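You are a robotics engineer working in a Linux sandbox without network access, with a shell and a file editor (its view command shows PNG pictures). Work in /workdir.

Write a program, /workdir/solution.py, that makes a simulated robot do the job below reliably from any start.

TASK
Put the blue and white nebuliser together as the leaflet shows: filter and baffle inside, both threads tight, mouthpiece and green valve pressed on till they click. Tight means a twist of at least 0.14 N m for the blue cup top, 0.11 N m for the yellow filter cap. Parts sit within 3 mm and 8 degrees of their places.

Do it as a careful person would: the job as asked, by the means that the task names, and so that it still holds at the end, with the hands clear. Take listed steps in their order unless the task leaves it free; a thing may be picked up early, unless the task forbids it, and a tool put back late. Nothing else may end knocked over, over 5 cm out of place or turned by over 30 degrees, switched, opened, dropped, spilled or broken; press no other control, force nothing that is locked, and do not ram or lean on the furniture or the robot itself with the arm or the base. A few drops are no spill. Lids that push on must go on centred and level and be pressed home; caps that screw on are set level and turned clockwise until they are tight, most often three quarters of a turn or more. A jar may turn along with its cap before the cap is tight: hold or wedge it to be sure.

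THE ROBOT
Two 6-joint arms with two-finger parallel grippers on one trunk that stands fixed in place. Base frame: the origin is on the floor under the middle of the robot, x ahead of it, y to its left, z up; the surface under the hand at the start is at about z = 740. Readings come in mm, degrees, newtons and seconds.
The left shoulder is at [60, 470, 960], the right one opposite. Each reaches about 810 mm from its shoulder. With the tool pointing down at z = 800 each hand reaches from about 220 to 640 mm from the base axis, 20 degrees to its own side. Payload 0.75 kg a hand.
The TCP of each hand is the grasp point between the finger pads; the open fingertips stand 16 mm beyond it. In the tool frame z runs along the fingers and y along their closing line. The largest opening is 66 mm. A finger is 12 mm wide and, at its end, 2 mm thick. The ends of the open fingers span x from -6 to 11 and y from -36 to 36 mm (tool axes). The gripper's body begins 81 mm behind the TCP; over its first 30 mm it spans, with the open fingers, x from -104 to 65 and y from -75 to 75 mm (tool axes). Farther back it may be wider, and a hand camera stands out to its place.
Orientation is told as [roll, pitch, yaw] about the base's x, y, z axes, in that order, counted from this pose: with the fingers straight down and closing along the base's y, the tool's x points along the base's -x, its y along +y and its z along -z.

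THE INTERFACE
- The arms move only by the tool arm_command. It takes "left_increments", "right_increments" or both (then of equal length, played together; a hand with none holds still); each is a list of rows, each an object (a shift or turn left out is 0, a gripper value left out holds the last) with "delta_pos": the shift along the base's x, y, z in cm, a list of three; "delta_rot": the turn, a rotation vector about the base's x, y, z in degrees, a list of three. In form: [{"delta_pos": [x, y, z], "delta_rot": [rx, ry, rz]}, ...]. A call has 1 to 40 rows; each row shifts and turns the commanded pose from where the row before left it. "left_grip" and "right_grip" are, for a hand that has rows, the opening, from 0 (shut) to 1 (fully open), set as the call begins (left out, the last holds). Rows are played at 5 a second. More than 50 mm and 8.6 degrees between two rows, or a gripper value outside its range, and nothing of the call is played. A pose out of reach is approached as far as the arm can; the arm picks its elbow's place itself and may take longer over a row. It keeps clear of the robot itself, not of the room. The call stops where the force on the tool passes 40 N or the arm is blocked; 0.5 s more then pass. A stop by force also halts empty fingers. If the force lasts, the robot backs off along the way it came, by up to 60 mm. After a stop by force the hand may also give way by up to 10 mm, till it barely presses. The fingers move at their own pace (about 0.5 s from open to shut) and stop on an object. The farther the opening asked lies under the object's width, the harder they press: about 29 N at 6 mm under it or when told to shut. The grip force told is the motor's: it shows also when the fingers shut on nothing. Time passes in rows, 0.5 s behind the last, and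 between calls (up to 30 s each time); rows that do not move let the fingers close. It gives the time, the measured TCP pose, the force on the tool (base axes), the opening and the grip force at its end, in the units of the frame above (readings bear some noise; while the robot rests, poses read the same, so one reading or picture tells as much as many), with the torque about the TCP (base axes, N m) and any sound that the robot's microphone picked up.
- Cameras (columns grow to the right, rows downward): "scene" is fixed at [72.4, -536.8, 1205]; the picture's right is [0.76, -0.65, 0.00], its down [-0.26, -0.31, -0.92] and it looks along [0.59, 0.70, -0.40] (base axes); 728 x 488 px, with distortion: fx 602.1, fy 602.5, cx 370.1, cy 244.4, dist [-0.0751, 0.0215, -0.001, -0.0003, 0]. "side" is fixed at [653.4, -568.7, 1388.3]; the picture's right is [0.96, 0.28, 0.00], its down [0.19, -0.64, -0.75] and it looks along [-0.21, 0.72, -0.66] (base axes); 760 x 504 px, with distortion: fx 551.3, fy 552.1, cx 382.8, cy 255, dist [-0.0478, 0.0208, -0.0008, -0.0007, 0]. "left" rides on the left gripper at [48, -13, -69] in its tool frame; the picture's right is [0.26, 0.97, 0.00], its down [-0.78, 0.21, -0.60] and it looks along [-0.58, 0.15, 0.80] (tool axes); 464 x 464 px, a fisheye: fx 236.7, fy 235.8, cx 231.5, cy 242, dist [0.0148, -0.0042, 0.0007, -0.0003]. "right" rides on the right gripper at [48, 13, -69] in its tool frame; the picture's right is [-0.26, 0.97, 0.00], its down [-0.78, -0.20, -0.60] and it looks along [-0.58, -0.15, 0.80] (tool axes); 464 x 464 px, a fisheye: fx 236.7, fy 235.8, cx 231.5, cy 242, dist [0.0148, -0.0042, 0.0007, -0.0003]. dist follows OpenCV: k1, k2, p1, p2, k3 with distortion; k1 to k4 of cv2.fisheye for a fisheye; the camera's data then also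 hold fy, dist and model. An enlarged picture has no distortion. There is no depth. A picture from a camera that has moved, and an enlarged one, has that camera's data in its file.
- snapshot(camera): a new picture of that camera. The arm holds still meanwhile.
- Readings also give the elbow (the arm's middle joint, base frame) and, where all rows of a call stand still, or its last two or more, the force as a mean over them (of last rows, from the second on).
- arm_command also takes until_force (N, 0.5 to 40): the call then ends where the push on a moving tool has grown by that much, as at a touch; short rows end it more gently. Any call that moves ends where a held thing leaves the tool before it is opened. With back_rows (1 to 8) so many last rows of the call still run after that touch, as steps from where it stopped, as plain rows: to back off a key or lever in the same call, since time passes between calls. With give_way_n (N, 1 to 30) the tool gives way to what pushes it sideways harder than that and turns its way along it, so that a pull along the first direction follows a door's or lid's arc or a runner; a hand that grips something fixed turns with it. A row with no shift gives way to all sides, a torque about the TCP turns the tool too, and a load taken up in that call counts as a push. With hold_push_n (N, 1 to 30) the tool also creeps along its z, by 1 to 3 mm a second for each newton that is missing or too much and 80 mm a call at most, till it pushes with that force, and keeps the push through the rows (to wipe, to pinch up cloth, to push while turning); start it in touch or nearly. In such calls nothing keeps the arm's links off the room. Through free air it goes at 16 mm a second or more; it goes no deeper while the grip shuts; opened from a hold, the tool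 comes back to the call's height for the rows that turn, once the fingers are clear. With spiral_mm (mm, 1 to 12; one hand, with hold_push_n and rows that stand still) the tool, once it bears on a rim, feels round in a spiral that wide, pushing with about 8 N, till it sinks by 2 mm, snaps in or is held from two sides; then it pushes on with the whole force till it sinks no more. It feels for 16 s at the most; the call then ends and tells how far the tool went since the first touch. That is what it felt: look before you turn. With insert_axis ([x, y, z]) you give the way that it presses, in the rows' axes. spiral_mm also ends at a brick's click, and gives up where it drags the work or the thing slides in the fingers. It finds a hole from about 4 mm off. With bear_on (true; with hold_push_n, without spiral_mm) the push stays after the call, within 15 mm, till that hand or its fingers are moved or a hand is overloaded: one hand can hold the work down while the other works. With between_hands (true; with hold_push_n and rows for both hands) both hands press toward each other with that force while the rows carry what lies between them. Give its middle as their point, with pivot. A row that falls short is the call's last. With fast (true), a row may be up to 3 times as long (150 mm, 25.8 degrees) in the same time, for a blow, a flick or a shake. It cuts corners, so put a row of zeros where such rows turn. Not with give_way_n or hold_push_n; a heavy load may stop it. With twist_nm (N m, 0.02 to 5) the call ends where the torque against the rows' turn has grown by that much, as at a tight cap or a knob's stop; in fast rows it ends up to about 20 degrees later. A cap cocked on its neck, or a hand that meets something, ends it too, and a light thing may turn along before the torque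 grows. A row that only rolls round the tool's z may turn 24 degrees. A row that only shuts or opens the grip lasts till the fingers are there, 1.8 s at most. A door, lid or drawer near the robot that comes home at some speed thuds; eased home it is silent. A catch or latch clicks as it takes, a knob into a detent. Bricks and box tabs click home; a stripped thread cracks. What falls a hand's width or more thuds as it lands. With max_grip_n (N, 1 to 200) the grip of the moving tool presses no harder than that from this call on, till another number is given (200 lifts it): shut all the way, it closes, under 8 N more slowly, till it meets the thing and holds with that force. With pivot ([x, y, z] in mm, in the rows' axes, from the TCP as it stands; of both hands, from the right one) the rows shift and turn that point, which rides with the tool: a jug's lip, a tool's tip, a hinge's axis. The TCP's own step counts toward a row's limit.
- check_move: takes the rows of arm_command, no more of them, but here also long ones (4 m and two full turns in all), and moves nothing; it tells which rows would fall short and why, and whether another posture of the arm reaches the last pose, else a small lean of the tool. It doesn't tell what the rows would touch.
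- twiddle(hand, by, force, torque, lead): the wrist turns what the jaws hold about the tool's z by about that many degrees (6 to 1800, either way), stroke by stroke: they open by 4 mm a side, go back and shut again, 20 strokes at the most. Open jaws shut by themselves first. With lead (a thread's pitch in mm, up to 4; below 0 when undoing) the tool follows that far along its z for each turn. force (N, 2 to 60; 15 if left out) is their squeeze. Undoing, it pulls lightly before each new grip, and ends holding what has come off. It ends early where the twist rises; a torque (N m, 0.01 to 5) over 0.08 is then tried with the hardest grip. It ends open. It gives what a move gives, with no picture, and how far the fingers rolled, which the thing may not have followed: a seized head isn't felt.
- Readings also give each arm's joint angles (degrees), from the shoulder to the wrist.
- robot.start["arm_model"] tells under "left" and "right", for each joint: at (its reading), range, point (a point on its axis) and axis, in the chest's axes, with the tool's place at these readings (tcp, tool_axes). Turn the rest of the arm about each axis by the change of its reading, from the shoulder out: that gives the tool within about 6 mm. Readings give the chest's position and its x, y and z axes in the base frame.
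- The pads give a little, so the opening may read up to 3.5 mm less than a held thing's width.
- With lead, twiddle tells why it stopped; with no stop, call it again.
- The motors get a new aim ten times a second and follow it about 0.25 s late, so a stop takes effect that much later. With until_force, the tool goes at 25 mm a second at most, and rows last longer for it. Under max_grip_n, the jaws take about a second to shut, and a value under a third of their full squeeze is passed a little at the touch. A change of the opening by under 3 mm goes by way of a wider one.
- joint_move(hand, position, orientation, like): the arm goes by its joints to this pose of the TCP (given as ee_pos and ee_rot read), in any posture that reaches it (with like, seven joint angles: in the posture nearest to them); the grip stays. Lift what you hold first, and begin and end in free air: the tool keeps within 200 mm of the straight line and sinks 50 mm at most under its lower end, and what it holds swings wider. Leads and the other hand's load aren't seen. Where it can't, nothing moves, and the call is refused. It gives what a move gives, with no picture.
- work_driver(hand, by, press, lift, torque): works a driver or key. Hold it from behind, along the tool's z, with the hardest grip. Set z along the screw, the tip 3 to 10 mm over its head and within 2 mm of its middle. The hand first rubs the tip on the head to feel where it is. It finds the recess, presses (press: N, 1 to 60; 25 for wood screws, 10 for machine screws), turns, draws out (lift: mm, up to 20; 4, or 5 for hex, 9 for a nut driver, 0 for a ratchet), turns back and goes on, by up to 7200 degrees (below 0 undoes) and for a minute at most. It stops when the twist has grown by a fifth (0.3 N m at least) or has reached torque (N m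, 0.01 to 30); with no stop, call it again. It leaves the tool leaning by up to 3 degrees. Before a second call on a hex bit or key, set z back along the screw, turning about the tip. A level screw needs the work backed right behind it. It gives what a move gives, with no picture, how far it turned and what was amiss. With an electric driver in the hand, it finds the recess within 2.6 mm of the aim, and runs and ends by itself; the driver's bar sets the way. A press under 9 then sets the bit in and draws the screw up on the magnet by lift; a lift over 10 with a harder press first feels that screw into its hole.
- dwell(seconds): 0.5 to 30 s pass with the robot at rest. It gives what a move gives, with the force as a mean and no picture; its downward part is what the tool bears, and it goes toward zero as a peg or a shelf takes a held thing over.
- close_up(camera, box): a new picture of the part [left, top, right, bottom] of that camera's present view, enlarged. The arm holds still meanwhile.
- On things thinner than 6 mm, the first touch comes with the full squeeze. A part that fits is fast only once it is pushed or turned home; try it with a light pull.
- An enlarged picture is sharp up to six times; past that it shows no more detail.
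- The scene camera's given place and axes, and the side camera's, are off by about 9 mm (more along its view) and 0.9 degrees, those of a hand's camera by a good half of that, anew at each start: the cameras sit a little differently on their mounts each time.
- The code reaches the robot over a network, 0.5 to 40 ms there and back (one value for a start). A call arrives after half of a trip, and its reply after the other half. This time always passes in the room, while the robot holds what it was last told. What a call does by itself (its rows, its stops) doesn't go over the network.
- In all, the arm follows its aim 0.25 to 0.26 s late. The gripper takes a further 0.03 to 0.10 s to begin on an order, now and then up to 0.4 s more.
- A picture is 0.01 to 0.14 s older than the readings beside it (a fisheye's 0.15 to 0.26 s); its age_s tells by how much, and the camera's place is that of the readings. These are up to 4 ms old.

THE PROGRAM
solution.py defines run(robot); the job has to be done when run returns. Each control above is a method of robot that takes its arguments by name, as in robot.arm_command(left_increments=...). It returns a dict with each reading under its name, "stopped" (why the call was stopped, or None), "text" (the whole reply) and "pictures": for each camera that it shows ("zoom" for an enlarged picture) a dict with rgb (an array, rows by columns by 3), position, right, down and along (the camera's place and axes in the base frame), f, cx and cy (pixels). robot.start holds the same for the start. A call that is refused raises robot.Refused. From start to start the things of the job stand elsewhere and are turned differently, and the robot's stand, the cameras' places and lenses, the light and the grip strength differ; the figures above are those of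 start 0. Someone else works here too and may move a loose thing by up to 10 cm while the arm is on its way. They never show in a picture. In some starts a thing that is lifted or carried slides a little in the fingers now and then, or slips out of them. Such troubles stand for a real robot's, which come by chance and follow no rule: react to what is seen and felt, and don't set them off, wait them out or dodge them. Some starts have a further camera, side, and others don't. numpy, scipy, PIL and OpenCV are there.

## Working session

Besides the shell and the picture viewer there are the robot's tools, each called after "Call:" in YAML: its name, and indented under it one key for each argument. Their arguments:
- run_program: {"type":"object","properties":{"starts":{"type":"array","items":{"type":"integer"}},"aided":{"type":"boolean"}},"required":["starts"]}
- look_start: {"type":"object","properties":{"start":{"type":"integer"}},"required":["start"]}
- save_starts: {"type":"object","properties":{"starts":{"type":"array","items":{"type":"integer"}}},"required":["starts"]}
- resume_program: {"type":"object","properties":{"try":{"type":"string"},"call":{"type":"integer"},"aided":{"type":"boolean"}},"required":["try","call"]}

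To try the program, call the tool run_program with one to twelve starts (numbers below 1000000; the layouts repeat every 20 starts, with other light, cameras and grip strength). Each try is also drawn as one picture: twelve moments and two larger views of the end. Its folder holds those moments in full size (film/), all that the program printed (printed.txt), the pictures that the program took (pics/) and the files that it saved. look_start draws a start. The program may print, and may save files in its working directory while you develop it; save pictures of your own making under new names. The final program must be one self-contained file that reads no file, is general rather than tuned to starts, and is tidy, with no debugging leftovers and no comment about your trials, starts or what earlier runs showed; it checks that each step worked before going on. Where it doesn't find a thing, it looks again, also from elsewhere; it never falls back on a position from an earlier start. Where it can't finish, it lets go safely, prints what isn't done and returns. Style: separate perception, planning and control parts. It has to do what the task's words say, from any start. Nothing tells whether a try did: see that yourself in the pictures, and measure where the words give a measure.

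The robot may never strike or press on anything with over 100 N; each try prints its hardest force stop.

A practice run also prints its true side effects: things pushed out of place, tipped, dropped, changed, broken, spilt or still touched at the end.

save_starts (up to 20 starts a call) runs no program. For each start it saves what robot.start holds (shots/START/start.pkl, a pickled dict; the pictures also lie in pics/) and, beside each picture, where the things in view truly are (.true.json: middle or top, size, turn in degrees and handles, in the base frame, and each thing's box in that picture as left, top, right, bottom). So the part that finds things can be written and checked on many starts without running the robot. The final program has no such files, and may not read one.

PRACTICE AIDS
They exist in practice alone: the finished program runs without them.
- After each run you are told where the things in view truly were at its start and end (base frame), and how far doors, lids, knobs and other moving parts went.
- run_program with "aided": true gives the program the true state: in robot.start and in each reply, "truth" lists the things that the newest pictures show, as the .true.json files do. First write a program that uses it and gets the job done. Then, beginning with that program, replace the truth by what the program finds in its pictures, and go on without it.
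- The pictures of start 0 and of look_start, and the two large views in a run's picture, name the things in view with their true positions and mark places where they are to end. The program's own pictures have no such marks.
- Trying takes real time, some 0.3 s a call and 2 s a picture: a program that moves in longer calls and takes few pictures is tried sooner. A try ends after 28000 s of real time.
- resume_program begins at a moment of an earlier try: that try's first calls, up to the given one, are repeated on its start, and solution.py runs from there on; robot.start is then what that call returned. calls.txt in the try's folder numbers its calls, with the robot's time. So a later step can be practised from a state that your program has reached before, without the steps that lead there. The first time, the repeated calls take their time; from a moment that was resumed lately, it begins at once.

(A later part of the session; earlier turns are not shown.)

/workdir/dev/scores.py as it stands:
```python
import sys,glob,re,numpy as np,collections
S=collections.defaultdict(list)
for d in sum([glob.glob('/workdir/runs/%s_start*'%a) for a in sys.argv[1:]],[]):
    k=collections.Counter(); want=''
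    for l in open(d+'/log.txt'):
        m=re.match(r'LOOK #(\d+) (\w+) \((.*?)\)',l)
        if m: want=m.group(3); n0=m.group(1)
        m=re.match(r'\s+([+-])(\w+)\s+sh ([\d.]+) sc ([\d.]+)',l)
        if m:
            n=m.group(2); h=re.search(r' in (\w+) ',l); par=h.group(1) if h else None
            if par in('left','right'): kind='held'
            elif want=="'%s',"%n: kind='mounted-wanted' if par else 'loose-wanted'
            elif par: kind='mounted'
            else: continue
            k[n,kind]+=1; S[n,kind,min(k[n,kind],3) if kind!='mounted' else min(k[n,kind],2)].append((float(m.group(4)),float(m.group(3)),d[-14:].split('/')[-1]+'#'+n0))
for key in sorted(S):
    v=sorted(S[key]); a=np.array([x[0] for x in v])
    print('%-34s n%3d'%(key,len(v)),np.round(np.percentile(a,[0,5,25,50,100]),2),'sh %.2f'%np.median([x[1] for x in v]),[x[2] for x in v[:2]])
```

```bash
cd /workdir; cat src/g_job.py; cat dev/harness.py
```

```text
# ======================================================================================================
# The job
# ======================================================================================================

ATTEMPTS = 4
TIGHT = 0.33    # N m as read; up to 0.1 of it is the friction of the wrist


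class Job:
    def __init__(self, robot):
        self.failures = Trouble, robot.Refused
        self.world = World(('left', 'right'))
        self.arms = {side: Arm(robot, side, self.world) for side in ('right', 'left')}
        self.working = None                  # the hand that has the table to itself
        self.loose = list(PARTS)             # the parts that are not on yet
        self.source = {}                     # joint readings and hold at which each part was picked up
        self.turned = dict.fromkeys(PARTS, 0.0)

    def run(self):
        steps = [('check the hand cameras', self.calibrate),
                 ('draw the compressor within reach', self.fetch_compressor),
                 ('put the filter in', partial(self.fit, 'filter')),
                 ('set the filter cap on', partial(self.fit, 'cap')),
                 ('screw the filter cap tight', self.tighten_cap),
                 ('stand the cup in its holder', partial(self.fit, 'cup')),
                 ('put the baffle in', partial(self.fit, 'baffle')),
                 ('set the cup top on', partial(self.fit, 'top')),
                 ('screw the cup top tight', self.tighten_top),
                 ('press the mouthpiece on', partial(self.fit, 'mouthpiece')),
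                 ('press the valve on', partial(self.fit, 'valve')),
                 ('take the hands away', self.park)]
        for done, (title, step) in enumerate(steps):
            if not self.attempt(title, step):
                print('Not done:', '; '.join(title for title, _ in steps[done:]))
                return
        print('The nebuliser is put together.')

    def attempt(self, title, step):
        for _ in range(ATTEMPTS):
            try:
                step()
                return True
            except self.failures as trouble:
                print(f'Could not {title}: {trouble}.')
                self.clear_away()
        return False

    def clear_away(self):
        """Leaves both hands empty and parked, so that a step can begin anew."""
        for arm in self.arms.values():
            if not self.is_parked(arm):
                for action in (self.put_back, self.let_go, self.park_one):
                    with suppress(*self.failures):
                        action(arm)
        self.working = None

    # --- Seeing ---------------------------------------------------------------------------------------

    def calibrate(self):
        for arm in self.arms.values():
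            arm.renew_aim()
            arm.move(parked(arm))
            views = []
            for opening in (30, FULL_OPENING):
                arm.grip(opening)
                views.append((arm.view(), arm.opening))
            mount, score = fit_mount(views, arm.mount)
            require(score > 0.4, f'the {arm.side} camera does not show its fingers')
            arm.mount = mount

    def look(self, arm, wanted=(), radius=120):
        return Sight(self.world, arm, arm.view()).update(wanted, radius)

    def find(self, arm, name):
        """Looks for a thing from one viewpoint after the other; notes the hand's other parts on the way."""
        world = self.world
        last = [world.pose(name)[:2, 3]] if name in world.parent else []
        for pose in viewpoints(arm, name, last):
            self.travel(arm, Airspace(world, arm).above(pose), FULL_OPENING)
            unknown = [other for other in self.loose if PARTS[other].side == arm.side and other not in world.parent]
            if name in self.look(arm, [name, *unknown] if name in self.loose else [name], 260):
                return
        raise Trouble(f'the {name} is nowhere to be seen')

    def see(self, arm, name):
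        held = self.world.held(arm)
        require(not held or arm.holds(PARTS[held].width), f'the {held} is no longer in the hand')
        if name not in self.look(arm, [name]):
            if name in self.loose:
                self.world.forget(name)
            raise Trouble(f'the {name} does not show where it was')

    def height(self, name):
        return (inverse(seat(self.world, name)) @ self.world.pose(name))[2, 3]

    # --- Getting about --------------------------------------------------------------------------------

    def travel(self, arm, goal, opening=None):
        for pose in Airspace(self.world, arm).route(goal):
            arm.move(pose, opening=opening)

    def approach(self, arm, name, goal, high, low, opening=None):
        """Comes down to low over the tool pose that goal() gives, once two looks at a thing agree on that pose."""
        for _ in range(5):
            expected = goal()
            self.travel(arm, shift(z=high) @ expected, opening)
            self.see(arm, name)
            if distance(expected, goal()) < 12:
                expected = goal()
                arm.move(shift(z=low) @ expected, 10)
                self.see(arm, name)
                if distance(expected, goal()) < 3:
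                    return
                arm.rise(high - low)
        raise Trouble(f'the {name} does not stay put')

    def is_parked(self, arm):
        return distance(arm.pose, parked(arm)) < 40

    def park_one(self, arm):
        if not self.is_parked(arm):
            self.travel(arm, parked(arm))

    def park(self):
        for arm in self.arms.values():
            self.park_one(arm)

    def turn_to(self, side):
        """Gives the table to one hand, and lets it see where the compressor is."""
        arm = self.arms[side]
        if self.working is not arm:
            self.park()
            self.find(arm, 'compressor')
            self.working = arm
        return arm

    def let_go(self, arm):
        """Opens the fingers and draws them back the way they point."""
        arm.relax()
        arm.grip(arm.opening + 18)
        arm.move(within_reach(arm, arm.pose @ shift(z=-60)), 10)
        arm.renew_aim()

    # --- The compressor -------------------------------------------------------------------------------

    def fetch_compressor(self):
        if not self.working:
            self.turn_to('left')
        for _ in range(6):
            if np.linalg.norm(way_to_station(self.world)) < 17:
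                return
            handle = choose_handle(self.world, self.arms['left'])
            self.drag(self.turn_to(handle.side), handle)
        raise Trouble('the compressor does not follow')

    def drag(self, arm, handle):
        world = self.world

        def grasp():
            return reaching(arm, carry(world.pose('compressor'), handle.place), handle.point, spare=20)

        self.approach(arm, 'compressor', grasp, 70, 35, 50)
        if handle is not choose_handle(world, self.arms['left']):
            return
        arm.move(grasp() @ shift(z=-24), 6, opening=handle.loose)
        arm.move(grasp(), 5)
        way, hold = way_to_station(world), world.hold(arm, 'compressor')
        try:
            arm.grip(handle.fast)
            require(abs(arm.opening - handle.fast) > 5, 'the fingers have missed the compressor')
            arm.haul(shift(*min(np.linalg.norm(way), handle.longest) * unit(way)) @ arm.pose)
            if abs(arm.opening - handle.fast) > 5:
                world.put('compressor', standing('compressor', arm.pose @ hold))
        finally:
            arm.grip(handle.loose)
        arm.move(arm.pose @ shift(z=-45), 12)
        self.find(arm, 'compressor')

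    # --- The parts ------------------------------------------------------------------------------------

    def hand_for(self, name):
        """The hand that fits a part; draws the compressor back first if it has been moved away."""
        self.turn_to(PARTS[name].side)
        if 'cup' in self.loose and np.linalg.norm(way_to_station(self.world)) > 35:
            self.fetch_compressor()
        return self.turn_to(PARTS[name].side)

    def fit(self, name):
        arm = self.hand_for(name)
        self.pick(arm, name)
        self.set_on(arm, name)
        self.release(arm, name)

    def enclose(self, arm, name, grasp, point):
        """Puts the open fingers round a part, at the tool pose that grasp() gives."""
        over = tallness(name) - PARTS[name].grip
        self.approach(arm, name, grasp, over + 45, over + 8, PARTS[name].width + 22)
        arm.move(shift(z=7) @ grasp(), 6)
        arm.settle(grasp(), point, 0.8)

    def pick(self, arm, name):
        world, part, point = self.world, PARTS[name], (1.5, 0, TIP)

        def grasp():
            pose = world.pose(name)
            yaw = wrapped(yaw_of(pose) + 90) if name == 'mouthpiece' else None
            return reaching(arm, carry(pose, part.grip * UP), point, yaw, 110 - part.grip)

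        if name not in world.parent:
            self.find(arm, name)
        self.enclose(arm, name, grasp, point)
        hold = world.hold(arm, name)
        hold[1, 3] = 0      # the fingers centre it
        arm.grip(0)
        require(arm.holds(part.width), f'the {name} is not between the fingers')
        world.put(name, arm.pose @ hold, arm)
        self.source[name] = arm.joints, hold
        arm.rise(25, 5)

    def put_back(self, arm):
        """Stands the part that a hand holds where it was picked up."""
        world, name = self.world, self.world.held(arm)
        if not name:
            return
        try:
            require(arm.holds(PARTS[name].width), f'the {name} is no longer in the hand')
            joints, hold = self.source[name]
            goal = world.hand(arm, joints) @ hold @ inverse(world.hold(arm, name))
            arm.relax()
            arm.move(within_reach(arm, shift(z=30) @ arm.pose), 6)
            self.travel(arm, shift(z=30) @ goal)
            arm.move(shift(z=12) @ goal, 6)
            arm.settle(shift(z=7) @ goal, world.hold(arm, name)[:3, 3])
            Plunge(arm).sink(9)
        finally:
            world.forget(name)

    def set_on(self, arm, name):
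        """Brings a held part to its place, and presses it home if it is to click."""
        world, part = self.world, PARTS[name]
        goal = partial(entering, world, arm, name)
        high = 25 + max(tallness(part.onto) - part.entry, 0)
        arm.snaps = 0
        for _ in range(2):
            self.approach(arm, 'compressor', goal, high, 8)
            arm.settle(shift(z=2.5) @ goal(), world.hold(arm, name)[:3, 3])
            plunge = Plunge(arm)
            plunge.sink(self.height(name) - part.rest + 4)
            if part.clicks and self.height(name) < (part.entry + part.rest) / 2:
                for force in (12, 16, 20, 24):
                    plunge.press(force)
                    if arm.snaps:
                        break
            if arm.snaps if part.clicks else self.height(name) < part.rest + 2.5:
                return
            arm.relax()
            arm.rise(part.entry + high - self.height(name), 4)
        raise Trouble(f'the {name} does not go home')

    def release(self, arm, name):
        """Lets go of a part on its seat, and sees that it stays there."""
        world, part = self.world, PARTS[name]
        self.note_seated(name)
        arm.relax()
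        arm.grip(part.width + 16)
        arm.rise(tallness(name) - part.grip + 25, 6)
        if not arm.aim_known:
            arm.renew_aim()
        if name not in self.look(arm, [name]):
            try:
                self.find(arm, name)
            except Trouble:
                world.forget(name)
                raise
        if name in self.loose:
            self.loose.remove(name)

    def note_seated(self, name):
        world, part = self.world, PARTS[name]
        pose = seat(world, name, part.rest - PITCH * min(self.turned[name], part.thread) / 360)
        world.put(name, pose @ upright(CENTRE, yaw_of(world.pose(name)) - yaw_of(pose)), part.onto)
        if part.hides:
            world.forget(part.hides)

    # --- The threads ----------------------------------------------------------------------------------

    def screw(self, arm, name, yaw, stroke):
        """Turns a part that has been set on its thread till it is tight, in strokes that begin at this yaw."""
        world, part, point = self.world, PARTS[name], (0.8, 0, TIP)
        self.enclose(arm, name, lambda: tool_at(carry(world.pose(name), part.grip * UP), yaw, 0, point), point)
        start, joints, before, stalls = arm.pose, arm.joints, self.turned[name], 0
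        arm.relax()
        while self.turned[name] < before + part.thread + 540:
            arm.grip(0)
            require(arm.holds(part.width), f'the {name} is not between the fingers')
            angle, twist = arm.wring(stroke, TIGHT)
            self.turned[name] += max(angle, 5)
            stalls = stalls + 1 if twist > 0.8 * TIGHT else 0      # a weak grip slips before TIGHT is read
            if twist > TIGHT or stalls == 3:
                require(self.turned[name] > part.thread - 150, f'the {name} jams before it is down')
                return
            arm.grip(part.width + 12)
            sunk = PITCH * (min(self.turned[name], part.thread) - min(before, part.thread)) / 360
            arm.return_to(world.joints(arm, shift(z=-sunk) @ start, joints))
        raise Trouble(f'the {name} does not get tight')

    def tighten_cap(self):
        arm = self.hand_for('cap')
        self.screw(arm, 'cap', 140, 240)
        self.release(arm, 'cap')

    def tighten_top(self):
        """The cup turns freely in its holder, so one hand holds it while the other turns the top."""
        world, holder, turner = self.world, self.turn_to('left'), self.arms['right']
        self.travel(holder, shift(y=110, z=30) @ holder.pose, FULL_OPENING)
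        self.travel(holder, shift(z=40) @ side_grasp(world.pose('cup')) @ shift(z=-130))
        for back in (80, 35):
            holder.move(side_grasp(world.pose('cup')) @ shift(z=-back), 15)
            self.see(holder, 'top')
        holder.move(side_grasp(world.pose('cup')), 5)
        holder.relax()
        holder.grip(0)
        require(holder.holds(PARTS['cup'].width), 'the cup is not between the fingers')
        turner.move(tool_at(world.pose('top')[:3, 3] + (0, -130, 130), 107))
        self.screw(turner, 'top', 107, 46)
        self.note_seated('top')
        self.let_go(turner)
        self.park_one(turner)
        self.let_go(holder)
        self.see(holder, 'top')
        holder.move(shift(y=70, z=80) @ holder.pose)
        holder.move(tool_at((400, 170, 930)))


def run(robot):
    Job(robot).run()
"""dev wrapper: logs calls, saves overlays, checkpoints"""
import sys,os,pickle,time,builtins,traceback,json
import numpy as np, cv2
import neb
from neb import *
np.set_printoptions(suppress=True,precision=1,linewidth=220)
NAMES={'nebuliser compressor':'compressor','white air filter':'filter','medicine cup':'cup','orange baffle':'baffle','yellow filter cap':'cap','blue cup top':'top','white mouthpiece':'mouthpiece','green valve cap':'valve'}
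ECHO=[False]
def log(*a):
    if ECHO[0]: return builtins.print(*a)
    with open('log.txt','a') as f: builtins.print(*a,file=f)
def tell(*a):
    log('TROUBLE' if a[0].startswith(('Could','Not')) else 'END',*a); builtins.print(*a)
    if a[0].startswith('Could'): log(''.join('        | '+l.strip().split('\n')[0][-60:]+'\n' for l in traceback.format_tb(sys.exc_info()[2])[1:]).rstrip())
neb.print=tell
class Rob:
    def __init__(s,r): s.r=r; s.start=r.start; s.Refused=r.Refused; s.n=0; s.L=[('start',{},r.start)]; s.truth={}; s.t=0
    def __getattr__(s,n):
        def f(**k):
            r=getattr(s.r,n)(**k); s.n+=1; s.L.append((n,k,r))
            for t in r.get('truth') or []:
                if t['name'] in NAMES: s.truth[NAMES[t['name']]]=t
            if 'left_ee_pos' in r:
                s.t=r['t']; h=k.get('hand') or ('left' if 'left_increments' in k else 'right')
                extra=[l[:200] for l in r['text'].split('\n') if l and not any(l.startswith(p) for p in ('t:','left_','right_','chest','left joints','right joints','truth'))]
                opts={a:(round(b,2) if isinstance(b,float) else b) for a,b in k.items() if 'increments' not in a and n=='arm_command'}
                log('  #%d %.1f %s %s'%(s.n,r['t'],h[0],n if n!='arm_command' else len(k[h+'_increments'])),r[h+'_ee_pos'],r[h+'_ee_rot'],'F',r[h+'_wrist_force'],'T',r[h+'_torque'],'w',r[h+'_gripper_width'],r[h+'_grip_force'],opts or '',extra or '')
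            return r
        return f
def tpose(n,t):
    p=upright((*t['centre'][:2],t['foot_top_z'][0]),t['yaw'])
    return p@shift(y=17) if n=='mouthpiece' else p
def overlay(sight,up=2):
    v=sight.view; im=cv2.resize(v.rgb,None,fx=up,fy=up,interpolation=cv2.INTER_CUBIC); cam=inverse(sight.camera())
    for n,o in sight.outlines.items():
        if n not in sight.world.parent or not len(o.edges): continue
        uv=(v.project(carry(cam@sight.world.pose(n),o.edges[:,POINT]))+.5)*up-.5
        for p,c,k in zip(uv,o.trust,o.edges[:,KEY]):
            cv2.circle(im,(int(p[0]*8),int(p[1]*8)),7,((0,255,0) if k.any() else (0,255,255)) if c>.4 else (255,0,0),-1,cv2.LINE_AA,3)
    return im
def wrap(cls,name):
    def deco(g):
        f=getattr(cls,name); setattr(cls,name,lambda *a,**k:g(f,*a,**k))
    return deco
@wrap(Sight,'trial')
def _(f,s,names,far):
    r=f(s,names,far)
    if not hasattr(s,'outlines'): s.outlines={}
    if getattr(s,'cands',None) is None: s.outlines.update(r[0])
    else: s.cands.append('%.2f'%r[0][names[0]].score)
    return r
@wrap(Sight,'fit')
def _(f,s,names,far=30):
    if getattr(s,'cands',None) is not None: log('        candidates',names,*s.cands[:20]); s.cands=None
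    return f(s,names,far)
@wrap(Sight,'fit_best')
def _(f,s,name,poses,parent=None):
    s.cands=[]; f(s,name,poses,parent)
    if s.cands is not None: log('        candidates',name,'NONE',*s.cands[:20]); s.cands=None
    if parent: log('NOTE sought in hand',name,name in s.seen)
@wrap(Sight,'update')
def _(f,S,wanted,radius):
    t0=time.process_time(); S.outlines={}; seen=f(S,wanted,radius); arm=S.arm; R=arm.robot; W=S.world
    os.makedirs('ov',exist_ok=True); cv2.imwrite('ov/%03d.jpg'%R.n,overlay(S)[...,::-1],[cv2.IMWRITE_JPEG_QUALITY,92])
    log('LOOK #%d %s %s %.1fs'%(R.n,arm.side,tuple(wanted),time.process_time()-t0),'err',W.mean[W.slots[arm.side]])
    for n,o in S.outlines.items():
        if o.shown<.1 or n not in W.parent: continue
        p=W.pose(n); t=R.truth.get(n); par=W.parent[n]
        rel=inverse(W.pose(par))@p
        log('     %s%-10s sh %.2f sc %.2f'%('+' if n in seen else '-',n,o.shown,o.score),p[:3,3],'yaw %.1f'%yaw_of(p),
            ('in %s %s tilt %s'%(getattr(par,'side',par),rel[:3,3],np.degrees(rel[:2,2])) if par is not None else ''),
            ('TRUE %s yaw %s tilt %s'%(tpose(n,t)[:3,3],t['yaw'],t.get('tilt')) if t else ''))
    return seen
@wrap(Arm,'settle')
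def _(f,s,goal,point,*a):
    n=s.robot.n; f(s,goal,point,*a); log('         settled in',s.robot.n-n,'miss',carry(goal,point)-carry(s.pose,point),'turn',gap(s.pose,goal)[3:])
@wrap(Arm,'wring')
def _(f,s,*a):
    r=f(s,*a); log('      wring %.0f %.2f'%r); return r
@wrap(Job,'screw')
def _(f,s,arm,name,*a):
    f(s,arm,name,*a); log('      TIGHT after %d, %.2f'%(s.turned[name],arm.torque[2]))
@wrap(Plunge,'sink')
def _(f,s,d):
    f(s,d); W=s.arm.world; n=W.held(s.arm); rel=inverse(seat(W,n))@W.pose(n); log('       sunk',n,rel[:3,3],'tilt',np.degrees(rel[:2,2]),'went',gap(s.start,s.arm.pose)[:3])
@wrap(neb,'fit_mount')
def _(f,*a):
    r=f(*a); log('mount score %.2f'%r[1]); return r
@wrap(Job,'attempt')
def _(f,s,title,step):
    R=s.arms['left'].robot; s.k=getattr(s,'k',0)+1
    if s.k<=getattr(s,'skip',0): return True
    ok=f(s,title,step)
    if ok:
        keep=s.failures; s.failures=None
        for a in s.arms.values(): a.robot=None
        pickle.dump((R.n,s),open('ck_%02d.pkl'%s.k,'wb')); s.failures=keep
        for a in s.arms.values(): a.robot=R
        log('CHECKPOINT','%02d'%s.k,R.n)
    return ok
def launch(robot,body=None,ck=None):
    R=Rob(robot)
    try:
        if ck:
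            R.n,job=pickle.load(open(ck,'rb')); job.failures=Trouble,robot.Refused; job.skip=job.k; job.k=0
            for a in job.arms.values(): a.robot=R
        else: job=Job(R)
        body(job) if body else job.run()
    except Exception: log(traceback.format_exc()); builtins.print(traceback.format_exc().strip().split('\n')[-1][:150])
    finally: pickle.dump(R.L,open('log.pkl','wb'))
```

```bash
cd /workdir; cat /tmp/t.py; cat dev/build.sh; cat dev/summ.py; cat dev/slides.py; cat solution.py
```

```text
import sys,pickle; sys.path.insert(0,'/workdir/dev')
from harness import *
ECHO[0]=True
import os; os.chdir('/tmp')
L=pickle.load(open('/workdir/runs/037_start17/log.pkl','rb'))
class R: start=L[0][2]; n=0; truth={}; Refused=KeyError
job=Job(R); arm=job.arms['right']; W=job.world
def view(n):
    k=n
    while 'left_ee_pos' not in L[k][2]: k-=1
    arm.note(L[k][2]); R.n=n; return View(L[n][2]['pictures']['right'])
arm.mount,sc=neb.fit_mount([(view(11),arm.opening),(view(14),arm.opening)],arm.mount)
for n,w in ((41,['compressor']),(44,['filter','cap']),(47,['filter']),(50,['filter'])):
    v=view(n); Sight(W,arm,v).update(w,260 if n<45 else 120)
arm.note(L[53][2]); hold=W.hold(arm,'filter'); print(hold[:3,3]); hold[:3,3]=(4.8,1.6,31); W.put('filter',arm.pose@hold,arm)
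for n in (62,65,78): v=view(n); Sight(W,arm,v).update(['compressor'],120)
#!/bin/bash
cat /workdir/src/[a-g]_*.py > /workdir/dev/neb.py
"""one-screen summary of runs: python3 dev/summ.py 034"""
import sys,glob,re,numpy as np
for d in sorted(sum([glob.glob('/workdir/runs/%s_start*'%a) for a in sys.argv[1:]],[]),key=lambda d:int(d.split('start')[1])):
    L=open(d+'/log.txt').read().split('\n'); out=[]; last=''; P={}; H={}; hauled=False; snaps=0; ck=''
    for l in L:
        m=re.match(r'  #(\d+) ([\d.]+)',l)
        if m:
            last=m.group(1); hauled|="_grip': 0.61}" in l and not ck
            x=re.search(r"\['(.*)'\]",l)
            if x and x.group(1)=='heard: snap': snaps+=1
            elif x and 'torque grew' not in l: out.append('#%s[%s]'%(last,x.group(1)[:70]))
        elif l.startswith('CHECKPOINT'): ck=l.split()[1]+'@'+l.split()[2]
        elif re.match(r'\s*TIGHT',l): out.append('T'+l.strip()[12:].replace(', ','/'))
        elif re.match(r'\s*(UNSEEN|TROUBLE|NOTE|neb\.|\w+Error)',l): out.append('<%s #%s>'%(l.strip()[:90],last))
        m=re.match(r'\s+([+-])(\w+)\s+sh .*TRUE \[(.*?)\]',l)
        if m:
            n=m.group(2); p=np.array(m.group(3).split(),float)
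            h=re.search(r' in (left|right) \[(.*?)\] tilt \[(.*?)\]',l)
            if h:
                a=np.array(h.group(2).split()+h.group(3).split(),float)
                if n in H and (abs(a-H[n])>(1.2,1.2,2,2.5,2.5)).any(): out.append('<SLID %s %s #%s>'%(n,np.round(a-H[n],1),last))
                H[n]=a
            elif ' in ' not in l:
                if n in P and np.linalg.norm(p-P[n])>6 and not (hauled and n=='compressor'): out.append('<MOVED %s %s #%s>'%(n,np.round(p-P[n])[:2],last))
                P[n]=p
                if n=='compressor': hauled=False
    print(d.split('/')[-1],ck,'snaps',snaps,' '.join(out))
import sys,glob,re,numpy as np
for d in sorted(sum([glob.glob('/workdir/runs/%s_start*'%a) for a in sys.argv[1:]],[]),key=lambda d:int(d.split('start')[1])):
    H={}
    for l in open(d+'/log.txt'):
        m=re.match(r'\s+([+-])(\w+)\s+sh ([\d.]+) sc ([\d.]+).* in (left|right) \[(.*?)\] tilt \[(.*?)\].*tilt (\S+)$',l)
        if m: H.setdefault(m.group(2),[]).append((np.array(m.group(6).split()+m.group(7).split(),float),m.group(1),m.group(8)))
    out=[]
    for n,v in H.items():
        a=np.array([x[0] for x in v]); dd=np.diff(a,axis=0)
        if len(dd) and (abs(dd[:,:3]).max()>1.2 or abs(dd[:,3:]).max()>2.5) or any(x[1]=='-' for x in v): out.append('%s %s %s'%(n,np.round(dd,1).tolist(),[x[1]+x[2] for x in v]))
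    print(d.split('/')[-1],'\n     '.join(out))
import sys; sys.path.insert(0,'/workdir/dev')
from harness import *
def run(robot): launch(robot)
```

```bash
cd /workdir; python3 dev/scores.py 037; python3 /tmp/t.py 2>&1 | tail -60
```

```text
('baffle', 'held', 1)              n 11 [0.81 0.82 0.84 0.86 0.87] sh 0.52 ['037_start10798#214', '037_start7403#210']
('baffle', 'held', 2)              n 11 [0.76 0.78 0.83 0.84 0.88] sh 0.52 ['037_start5230#222', '037_start8554#215']
('baffle', 'held', 3)              n 11 [0.8  0.81 0.84 0.86 0.89] sh 0.51 ['037_start7403#218', '037_start8554#218']
('baffle', 'loose-wanted', 1)      n 11 [0.83 0.84 0.86 0.88 0.89] sh 1.00 ['037_start7403#199', '037_start3112#212']
('baffle', 'loose-wanted', 2)      n 11 [0.82 0.82 0.84 0.85 0.87] sh 1.00 ['037_start7403#202', '037_start4177#232']
('baffle', 'mounted', 1)           n 11 [0.83 0.84 0.86 0.87 0.89] sh 1.00 ['037_start10798#238', '037_start7403#238']
('cap', 'held', 1)                 n 11 [0.8  0.82 0.87 0.9  0.91] sh 0.59 ['037_start8554#93', '037_start6389#97']
('cap', 'held', 2)                 n 11 [0.85 0.86 0.9  0.9  0.92] sh 0.59 ['037_start8554#98', '037_start6389#102']
('cap', 'held', 3)                 n 11 [0.85 0.85 0.89 0.9  0.91] sh 0.59 ['037_start8554#101', '037_start6389#105']
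('cap', 'loose-wanted', 1)         n 11 [0.8  0.8  0.82 0.83 0.86] sh 1.00 ['037_start7403#83', '037_start1021#85']
('cap', 'loose-wanted', 2)         n 11 [0.8  0.82 0.84 0.85 0.87] sh 1.00 ['037_start10798#88', '037_start8554#87']
('cap', 'mounted', 1)              n 11 [0.76 0.78 0.81 0.82 0.87] sh 1.00 ['037_start6389#122', '037_start2046#158']
('cap', 'mounted', 2)              n226 [0.   0.76 0.82 0.85 0.95] sh 1.00 ['037_start7403#283', '037_start10798#286']
('cap', 'mounted-wanted', 1)       n 11 [0.83 0.83 0.84 0.86 0.87] sh 1.00 ['037_start1021#122', '037_start9675#129']
('compressor', 'loose-wanted', 1)  n 12 [0.85 0.86 0.88 0.9  0.92] sh 0.90 ['037_start7403#17', '037_start6389#20']
('compressor', 'loose-wanted', 2)  n 12 [0.85 0.87 0.92 0.93 0.94] sh 0.81 ['037_start1021#20', '037_start4177#23']
('compressor', 'loose-wanted', 3)  n307 [0.06 0.86 0.91 0.93 0.94] sh 0.59 ['037_start4177#40', '037_start4177#43']
('cup', 'held', 1)                 n 11 [0.71 0.71 0.72 0.75 0.79] sh 0.73 ['037_start10798#175', '037_start3112#187']
('cup', 'held', 2)                 n 11 [0.64 0.64 0.66 0.67 0.71] sh 0.73 ['037_start10798#180', '037_start1021#181']
('cup', 'held', 3)                 n 11 [0.67 0.67 0.68 0.69 0.77] sh 0.73 ['037_start10798#183', '037_start11860#202']
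('cup', 'loose-wanted', 1)         n 11 [0.67 0.68 0.74 0.77 0.8 ] sh 1.00 ['037_start7403#162', '037_start10798#166']
('cup', 'loose-wanted', 2)         n 11 [0.75 0.76 0.76 0.77 0.78] sh 1.00 ['037_start7403#165', '037_start10798#169']
('cup', 'mounted', 1)              n 11 [0.64 0.66 0.67 0.68 0.73] sh 1.00 ['037_start7403#196', '037_start10798#201']
('cup', 'mounted', 2)              n107 [0.   0.05 0.12 0.48 0.84] sh 0.42 ['037_start1021#444', '037_start10798#281']
('filter', 'held', 1)              n 12 [0.57 0.58 0.7  0.73 0.84] sh 0.42 ['037_start17#57', '037_start1021#61']
('filter', 'held', 2)              n 12 [0.17 0.51 0.8  0.82 0.87] sh 0.42 ['037_start17#62', '037_start6389#65']
('filter', 'held', 3)              n 15 [0.22 0.23 0.57 0.84 0.93] sh 0.43 ['037_start17#103', '037_start17#65']
('filter', 'loose-wanted', 1)      n 12 [0.54 0.66 0.79 0.8  0.91] sh 1.00 ['037_start17#47', '037_start6389#48']
('filter', 'loose-wanted', 2)      n 12 [0.45 0.6  0.74 0.75 0.81] sh 1.00 ['037_start17#50', '037_start5230#48']
('filter', 'mounted', 1)           n 11 [0.75 0.76 0.79 0.84 0.88] sh 1.00 ['037_start10798#82', '037_start2046#122']
('filter', 'mounted', 2)           n 11 [0.4  0.43 0.56 0.64 0.83] sh 0.49 ['037_start3112#108', '037_start10798#100']
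('mouthpiece', 'held', 1)          n 11 [0.76 0.78 0.82 0.82 0.85] sh 0.67 ['037_start10798#389', '037_start5230#398']
('mouthpiece', 'held', 2)          n 11 [0.7  0.72 0.77 0.78 0.8 ] sh 0.67 ['037_start10798#394', '037_start7403#389']
('mouthpiece', 'held', 3)          n 11 [0.7  0.7  0.74 0.76 0.82] sh 0.67 ['037_start10798#397', '037_start7403#392']
('mouthpiece', 'loose-wanted', 1)  n 11 [0.85 0.86 0.88 0.88 0.9 ] sh 1.00 ['037_start7403#375', '037_start10798#376']
('mouthpiece', 'loose-wanted', 2)  n 11 [0.84 0.84 0.85 0.86 0.89] sh 1.00 ['037_start1021#387', '037_start10798#379']
('mouthpiece', 'mounted', 1)       n 11 [0.71 0.74 0.76 0.79 0.82] sh 1.00 ['037_start4177#450', '037_start1021#424']
('mouthpiece', 'mounted', 2)       n 33 [0.58 0.59 0.65 0.71 0.78] sh 0.75 ['037_start4177#471', '037_start10798#458']
('top', 'held', 1)                 n 11 [0.76 0.77 0.78 0.79 0.85] sh 0.82 ['037_start10798#254', '037_start7403#251']
('top', 'held', 2)                 n 11 [0.74 0.74 0.74 0.76 0.77] sh 0.82 ['037_start10798#259', '037_start5230#261']
('top', 'held', 3)                 n 11 [0.73 0.73 0.74 0.75 0.78] sh 0.82 ['037_start5230#264', '037_start4177#295']
('top', 'loose-wanted', 1)         n 11 [0.77 0.77 0.77 0.81 0.83] sh 1.00 ['037_start10798#241', '037_start11860#257']
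('top', 'loose-wanted', 2)         n 11 [0.82 0.82 0.82 0.84 0.85] sh 1.00 ['037_start11860#260', '037_start5230#250']
('top', 'mounted', 1)              n 11 [0.77 0.78 0.8  0.82 0.85] sh 1.00 ['037_start10798#281', '037_start1021#287']
('top', 'mounted', 2)              n 99 [0.76 0.81 0.85 0.87 0.93] sh 0.26 ['037_start1021#424', '037_start4177#450']
('top', 'mounted-wanted', 1)       n 11 [0.75 0.76 0.78 0.8  0.83] sh 1.00 ['037_start7403#293', '037_start1021#302']
('top', 'mounted-wanted', 2)       n 11 [0.74 0.74 0.76 0.77 0.79] sh 1.00 ['037_start10798#299', '037_start3112#309']
('valve', 'held', 1)               n 11 [0.74 0.76 0.79 0.8  0.82] sh 0.57 ['037_start2046#465', '037_start7403#426']
('valve', 'held', 2)               n 11 [0.78 0.78 0.79 0.81 0.85] sh 0.57 ['037_start1021#444', '037_start10798#437']
('valve', 'held', 3)               n 11 [0.78 0.79 0.81 0.81 0.84] sh 0.57 ['037_start1021#447', '037_start11860#449']
('valve', 'loose-wanted', 1)       n 11 [0.77 0.77 0.78 0.78 0.82] sh 1.00 ['037_start10798#420', '037_start5230#427']
('valve', 'loose-wanted', 2)       n 11 [0.76 0.76 0.78 0.79 0.84] sh 1.00 ['037_start2046#459', '037_start5230#430']
('valve', 'mounted', 1)            n 11 [0.72 0.72 0.73 0.77 0.8 ] sh 1.00 ['037_start5230#459', '037_start8554#454']
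mount score 0.94
        candidates ['compressor'] 0.86
LOOK #41 right ('compressor',) 1.1s err [ 0.1 -0.1  0.  -4.3  1.9  0.  -0.1  0.1  0.5  0.   0.  -0.   0.  -0.  -0. ]
     +compressor sh 0.90 sc 0.86 [340.6 -43.4 739.9] yaw -89.1  
        candidates ['filter'] 0.94
        candidates ['cap'] 0.85
LOOK #44 right ('filter', 'cap') 1.4s err [ 0.1 -0.   0.  -4.4  1.8 -0.3 -0.1  0.1  0.6  0.   0.   0.   0.  -0.  -0. ]
     +filter     sh 1.00 sc 0.94 [ 496.  -221.7  744. ] yaw 0.0  
     +cap        sh 1.00 sc 0.85 [ 576.  -221.4  744.3] yaw -0.0  
        candidates ['filter'] 0.88
LOOK #47 right ('filter',) 0.6s err [ 0.1  0.1  0.2 -4.4  1.4 -1.6 -0.1  0.1  1.7  0.2  0.2  0.2 -0.   0.  -0. ]
     +filter     sh 1.00 sc 0.88 [ 501.7 -222.2  744.1] yaw -0.0  
     +cap        sh 0.48 sc 0.88 [ 577.2 -221.4  744.7] yaw -0.0  
LOOK #50 right ('filter',) 0.1s err [ 0.2  0.2  0.3 -4.6  1.2 -1.8 -0.2  0.1  2.6  0.3  0.3  0.2  0.   0.  -0. ]
     +filter     sh 1.00 sc 0.73 [ 502.7 -222.6  744.5] yaw -0.0  
     +cap        sh 0.56 sc 0.75 [ 578.3 -221.6  744.5] yaw -0.0  
[-1.2 -1.4 28.1]
        candidates ['filter'] 0.17 0.13 0.14 0.30 0.38 0.68 0.21 0.47 0.40 0.12 0.06 0.43 0.47 0.62 0.12 0.60 0.30 0.23 0.38 0.42
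NOTE sought in hand filter True
LOOK #62 right ('compressor',) 3.7s err [-0.2  0.4  0.  -4.9  0.8 -0.6 -0.4  0.2  1.7  0.3  0.1  0.9  0.  -0.2  0. ]
     +compressor sh 0.77 sc 0.87 [347.9 -42.4 739.7] yaw -88.5  
     +filter     sh 0.97 sc 0.69 [347.1 -93.9 825.5] yaw -11.8 in right [10.8  2.4 39.7] tilt [11.5  1.7] 
LOOK #65 right ('compressor',) 0.4s err [-0.2  0.4 -0.1 -5.3  0.4  0.1 -0.5  0.2  1.4  0.3  0.2  0.5  0.  -0.2 -0. ]
     +compressor sh 0.71 sc 0.89 [351.1 -41.7 739.9] yaw -89.2  
     +filter     sh 0.96 sc 0.67 [353.5 -91.9 812.9] yaw -12.2 in right [12.4  2.5 40. ] tilt [11.5  3.5] 
        candidates ['filter'] 0.52 0.58 0.57 0.47 0.36 0.49 0.61 0.58 0.36 0.40 0.73 0.48 0.05 0.35 0.60 0.31 0.64 0.50 0.02 0.04
NOTE sought in hand filter True
LOOK #78 right ('compressor',) 3.2s err [-0.2  0.4 -0.1 -5.5  0.3  0.6 -0.5  0.2  1.4  0.   0.   0.3  0.1 -0.1 -0. ]
     +compressor sh 0.70 sc 0.85 [352.6 -41.6 739.9] yaw -89.6  
     +filter     sh 0.95 sc 0.73 [352.6 -93.  820.6] yaw -12.7 in right [13.4  2.  31.3] tilt [11.6  2.8] 
```

```bash
cd /workdir; cat dev/crop.py; ls runs/037_start17/ov | head -30; grep -n "filter" runs/037_start1021/log.txt | head -20; grep -n "filter" runs/037_start6389/log.txt | head -20; python3 dev/crop.py /tmp/a.png 250,300,750,800 1 runs/037_start17/ov/057.jpg runs/037_start17/ov/062.jpg runs/037_start17/ov/065.jpg runs/037_start1021/ov/061.jpg runs/037_start6389/ov/065.jpg  runs/037_start6389/ov/060.jpg
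```

```text
"""crop.py out box(l,t,r,b) scale files..."""
import sys
from PIL import Image, ImageDraw
out=sys.argv[1]; box=tuple(map(int,sys.argv[2].split(','))); k=float(sys.argv[3]); fs=sys.argv[4:]
w,h=int((box[2]-box[0])*k),int((box[3]-box[1])*k); cols=min(len(fs),max(1,1400//w))
W=Image.new('RGB',(w*cols,h*((len(fs)+cols-1)//cols)))
for j,f in enumerate(fs):
    i=Image.open(f).convert('RGB').crop(box).resize((w,h),Image.BICUBIC); ImageDraw.Draw(i).text((2,2),'/'.join(f.split('/')[-3::2]),fill=(255,0,0))
    W.paste(i,((j%cols)*w,(j//cols)*h))
W.save(out)
017.jpg
020.jpg
023.jpg
026.jpg
037.jpg
041.jpg
044.jpg
047.jpg
050.jpg
057.jpg
062.jpg
065.jpg
078.jpg
090.jpg
103.jpg
52:        candidate filter [ 512.3 -206.2  744. ] 1.00 0.94
54:LOOK #47 right ('filter', 'cap') 1.3s err [-1.  -0.5  0.3  3.4 -2.2 -0.5 -0.3 -2.6 -1.1  0.1  0.1 -0.1 -0.1  0.  -0. ]
56:     +filter     sh 1.00 sc 0.94 [ 512.  -206.2  743.9] yaw -0.0  TRUE [ 505. -205.  744.] yaw -90.0 tilt 0
60:LOOK #50 right ('filter',) 0.2s err [-1.  -0.4  0.3  3.5 -2.3 -0.6 -0.3 -2.7 -0.7  0.  -0.1  0.1 -0.   0.   0. ]
62:     +filter     sh 1.00 sc 0.91 [ 512.1 -206.1  743.6] yaw -0.0  TRUE [ 505. -205.  744.] yaw -90.0 tilt 0
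66:LOOK #53 right ('filter',) 0.2s err [-1.1 -0.3  0.2  3.6 -2.3 -0.7 -0.3 -2.9 -0.5  0.1 -0.1  0.1 -0.   0.   0. ]
67:     +filter     sh 1.00 sc 0.79 [ 512.1 -205.9  744. ] yaw -0.0  TRUE [ 505. -205.  744.] yaw -90.0 tilt 0
80:     +filter     sh 0.42 sc 0.59 [ 511.5 -205.4  769.9] yaw 0.0 in right [ 1.7 -0.1 29. ] tilt [-0.7  0.3] TRUE [ 505. -205.  770.] yaw -90.0 tilt 0
88:     +filter     sh 0.41 sc 0.85 [399.2 -55.7 838.4] yaw -10.4 in right [ 1.7 -0.1 29.4] tilt [-0.7 -0.4] TRUE [393. -56. 840.] yaw -100.0 tilt 1
93:     +filter     sh 0.41 sc 0.83 [400.1 -53.1 822. ] yaw -10.7 in right [ 1.8 -0.2 29.2] tilt [-0.8 -0.7] TRUE [393. -53. 823.] yaw -101.0 tilt 1
98:        filter [ 0.2  0.1 75. ] tilt [0.2 0.1] ([393.0, -54.0, 828.0], [816.0, 840.0], -100.0, 1)
111:       sunk filter [-0.2  0.3 61.1] tilt [ 0.3 -0.2] ([393.0, -53.0, 814.0], [802.0, 826.0], -100.0, 1)
118:     +filter     sh 1.00 sc 0.87 [399.  -53.7 801.7] yaw -10.3 in compressor [49.7  7.9 61.7] tilt [-0.5 -0.2] TRUE [393. -53. 802.] yaw -100.0 tilt 0
119:CHECKPOINT filter 82
146:     +filter     sh 0.28 sc 0.58 [399.1 -53.6 801.8] yaw -10.3 in compressor [49.7  7.9 61.8] tilt [-0.5 -0.2] TRUE [393. -53. 802.] yaw -100.0 tilt 0
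56:        candidate filter [ 505.  -204.8  744. ] 1.00 0.95
58:LOOK #45 right ('filter', 'cap') 1.4s err [-0.4 -0.1  0.   1.9 -0.1 -0.8  0.4 -0.5 -0.1 -0.   0.  -0.   0.   0.  -0. ]
59:     +filter     sh 1.00 sc 0.95 [ 503.7 -205.1  743.9] yaw 0.0  TRUE [ 505. -205.  744.] yaw -90.0 tilt 0
63:LOOK #48 right ('filter',) 0.2s err [-0.4 -0.   0.2  2.  -0.3 -0.7  0.4 -0.7  0.5  0.1 -0.   0.1 -0.   0.   0. ]
64:     +filter     sh 1.00 sc 0.76 [ 503.5 -204.5  744.1] yaw -0.0  TRUE [ 505. -205.  744.] yaw -90.0 tilt 0
68:LOOK #51 right ('filter',) 0.2s err [-0.4 -0.   0.2  2.1 -0.4 -0.7  0.4 -0.8  0.8  0.2 -0.  -0.   0.  -0.   0. ]
69:     +filter     sh 1.00 sc 0.74 [ 503.7 -204.2  744.4] yaw -0.0  TRUE [ 505. -205.  744.] yaw -90.0 tilt 0
84:     +filter     sh 0.43 sc 0.79 [ 502.4 -203.8  768.5] yaw -0.1 in right [ 2.4  0.1 28.8] tilt [-0.9  0.2] TRUE [ 504. -205.  768.] yaw -90.0 tilt 1
92:     +filter     sh 0.44 sc 0.78 [301.9 -74.1 837.3] yaw -11.2 in right [ 2.3  0.  29.5] tilt [-1.3  0. ] TRUE [303. -75. 837.] yaw -101.0 tilt 1
97:     +filter     sh 0.42 sc 0.84 [298.7 -75.8 817.4] yaw -10.9 in right [ 2.  -0.1 30.1] tilt [-1.4 -1. ] TRUE [299. -76. 818.] yaw -101.0 tilt 0
102:        filter [-0.1  0.4 75.3] tilt [0.1 0.7] ([303.0, -73.0, 828.0], [816.0, 840.0], -101.0, 0)
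117:       sunk filter [-0.5  0.2 61.2] tilt [0.3 0.6] ([302.0, -73.0, 814.0], [802.0, 826.0], -101.0, 1)
124:     +filter     sh 1.00 sc 0.78 [301.3 -72.7 802. ] yaw -11.1 in compressor [49.7  7.8 62. ] tilt [-0.4 -0.3] TRUE [302. -73. 802.] yaw -101.0 tilt 0
125:CHECKPOINT filter 82
154:     +filter     sh 0.53 sc 0.71 [302.3 -72.6 802. ] yaw -11.0 in compressor [49.8  7.8 62. ] tilt [-0.4 -0.3] TRUE [302. -73. 802.] yaw -101.0 tilt 0
```

```bash
cd /workdir; ls runs/037_start6389/ov | head -14; python3 dev/crop.py /tmp/a.png 300,300,760,760 1 runs/037_start17/ov/057.jpg runs/037_start17/ov/062.jpg runs/037_start17/ov/065.jpg runs/037_start1021/ov/061.jpg runs/037_start1021/ov/066.jpg  runs/037_start1021/ov/069.jpg; ls runs/037_start1021/ov | head -14
```

```text
017.jpg
020.jpg
023.jpg
026.jpg
038.jpg
042.jpg
045.jpg
048.jpg
051.jpg
060.jpg
065.jpg
068.jpg
082.jpg
085.jpg
017.jpg
020.jpg
024.jpg
027.jpg
040.jpg
044.jpg
047.jpg
050.jpg
053.jpg
061.jpg
066.jpg
069.jpg
082.jpg
085.jpg
```

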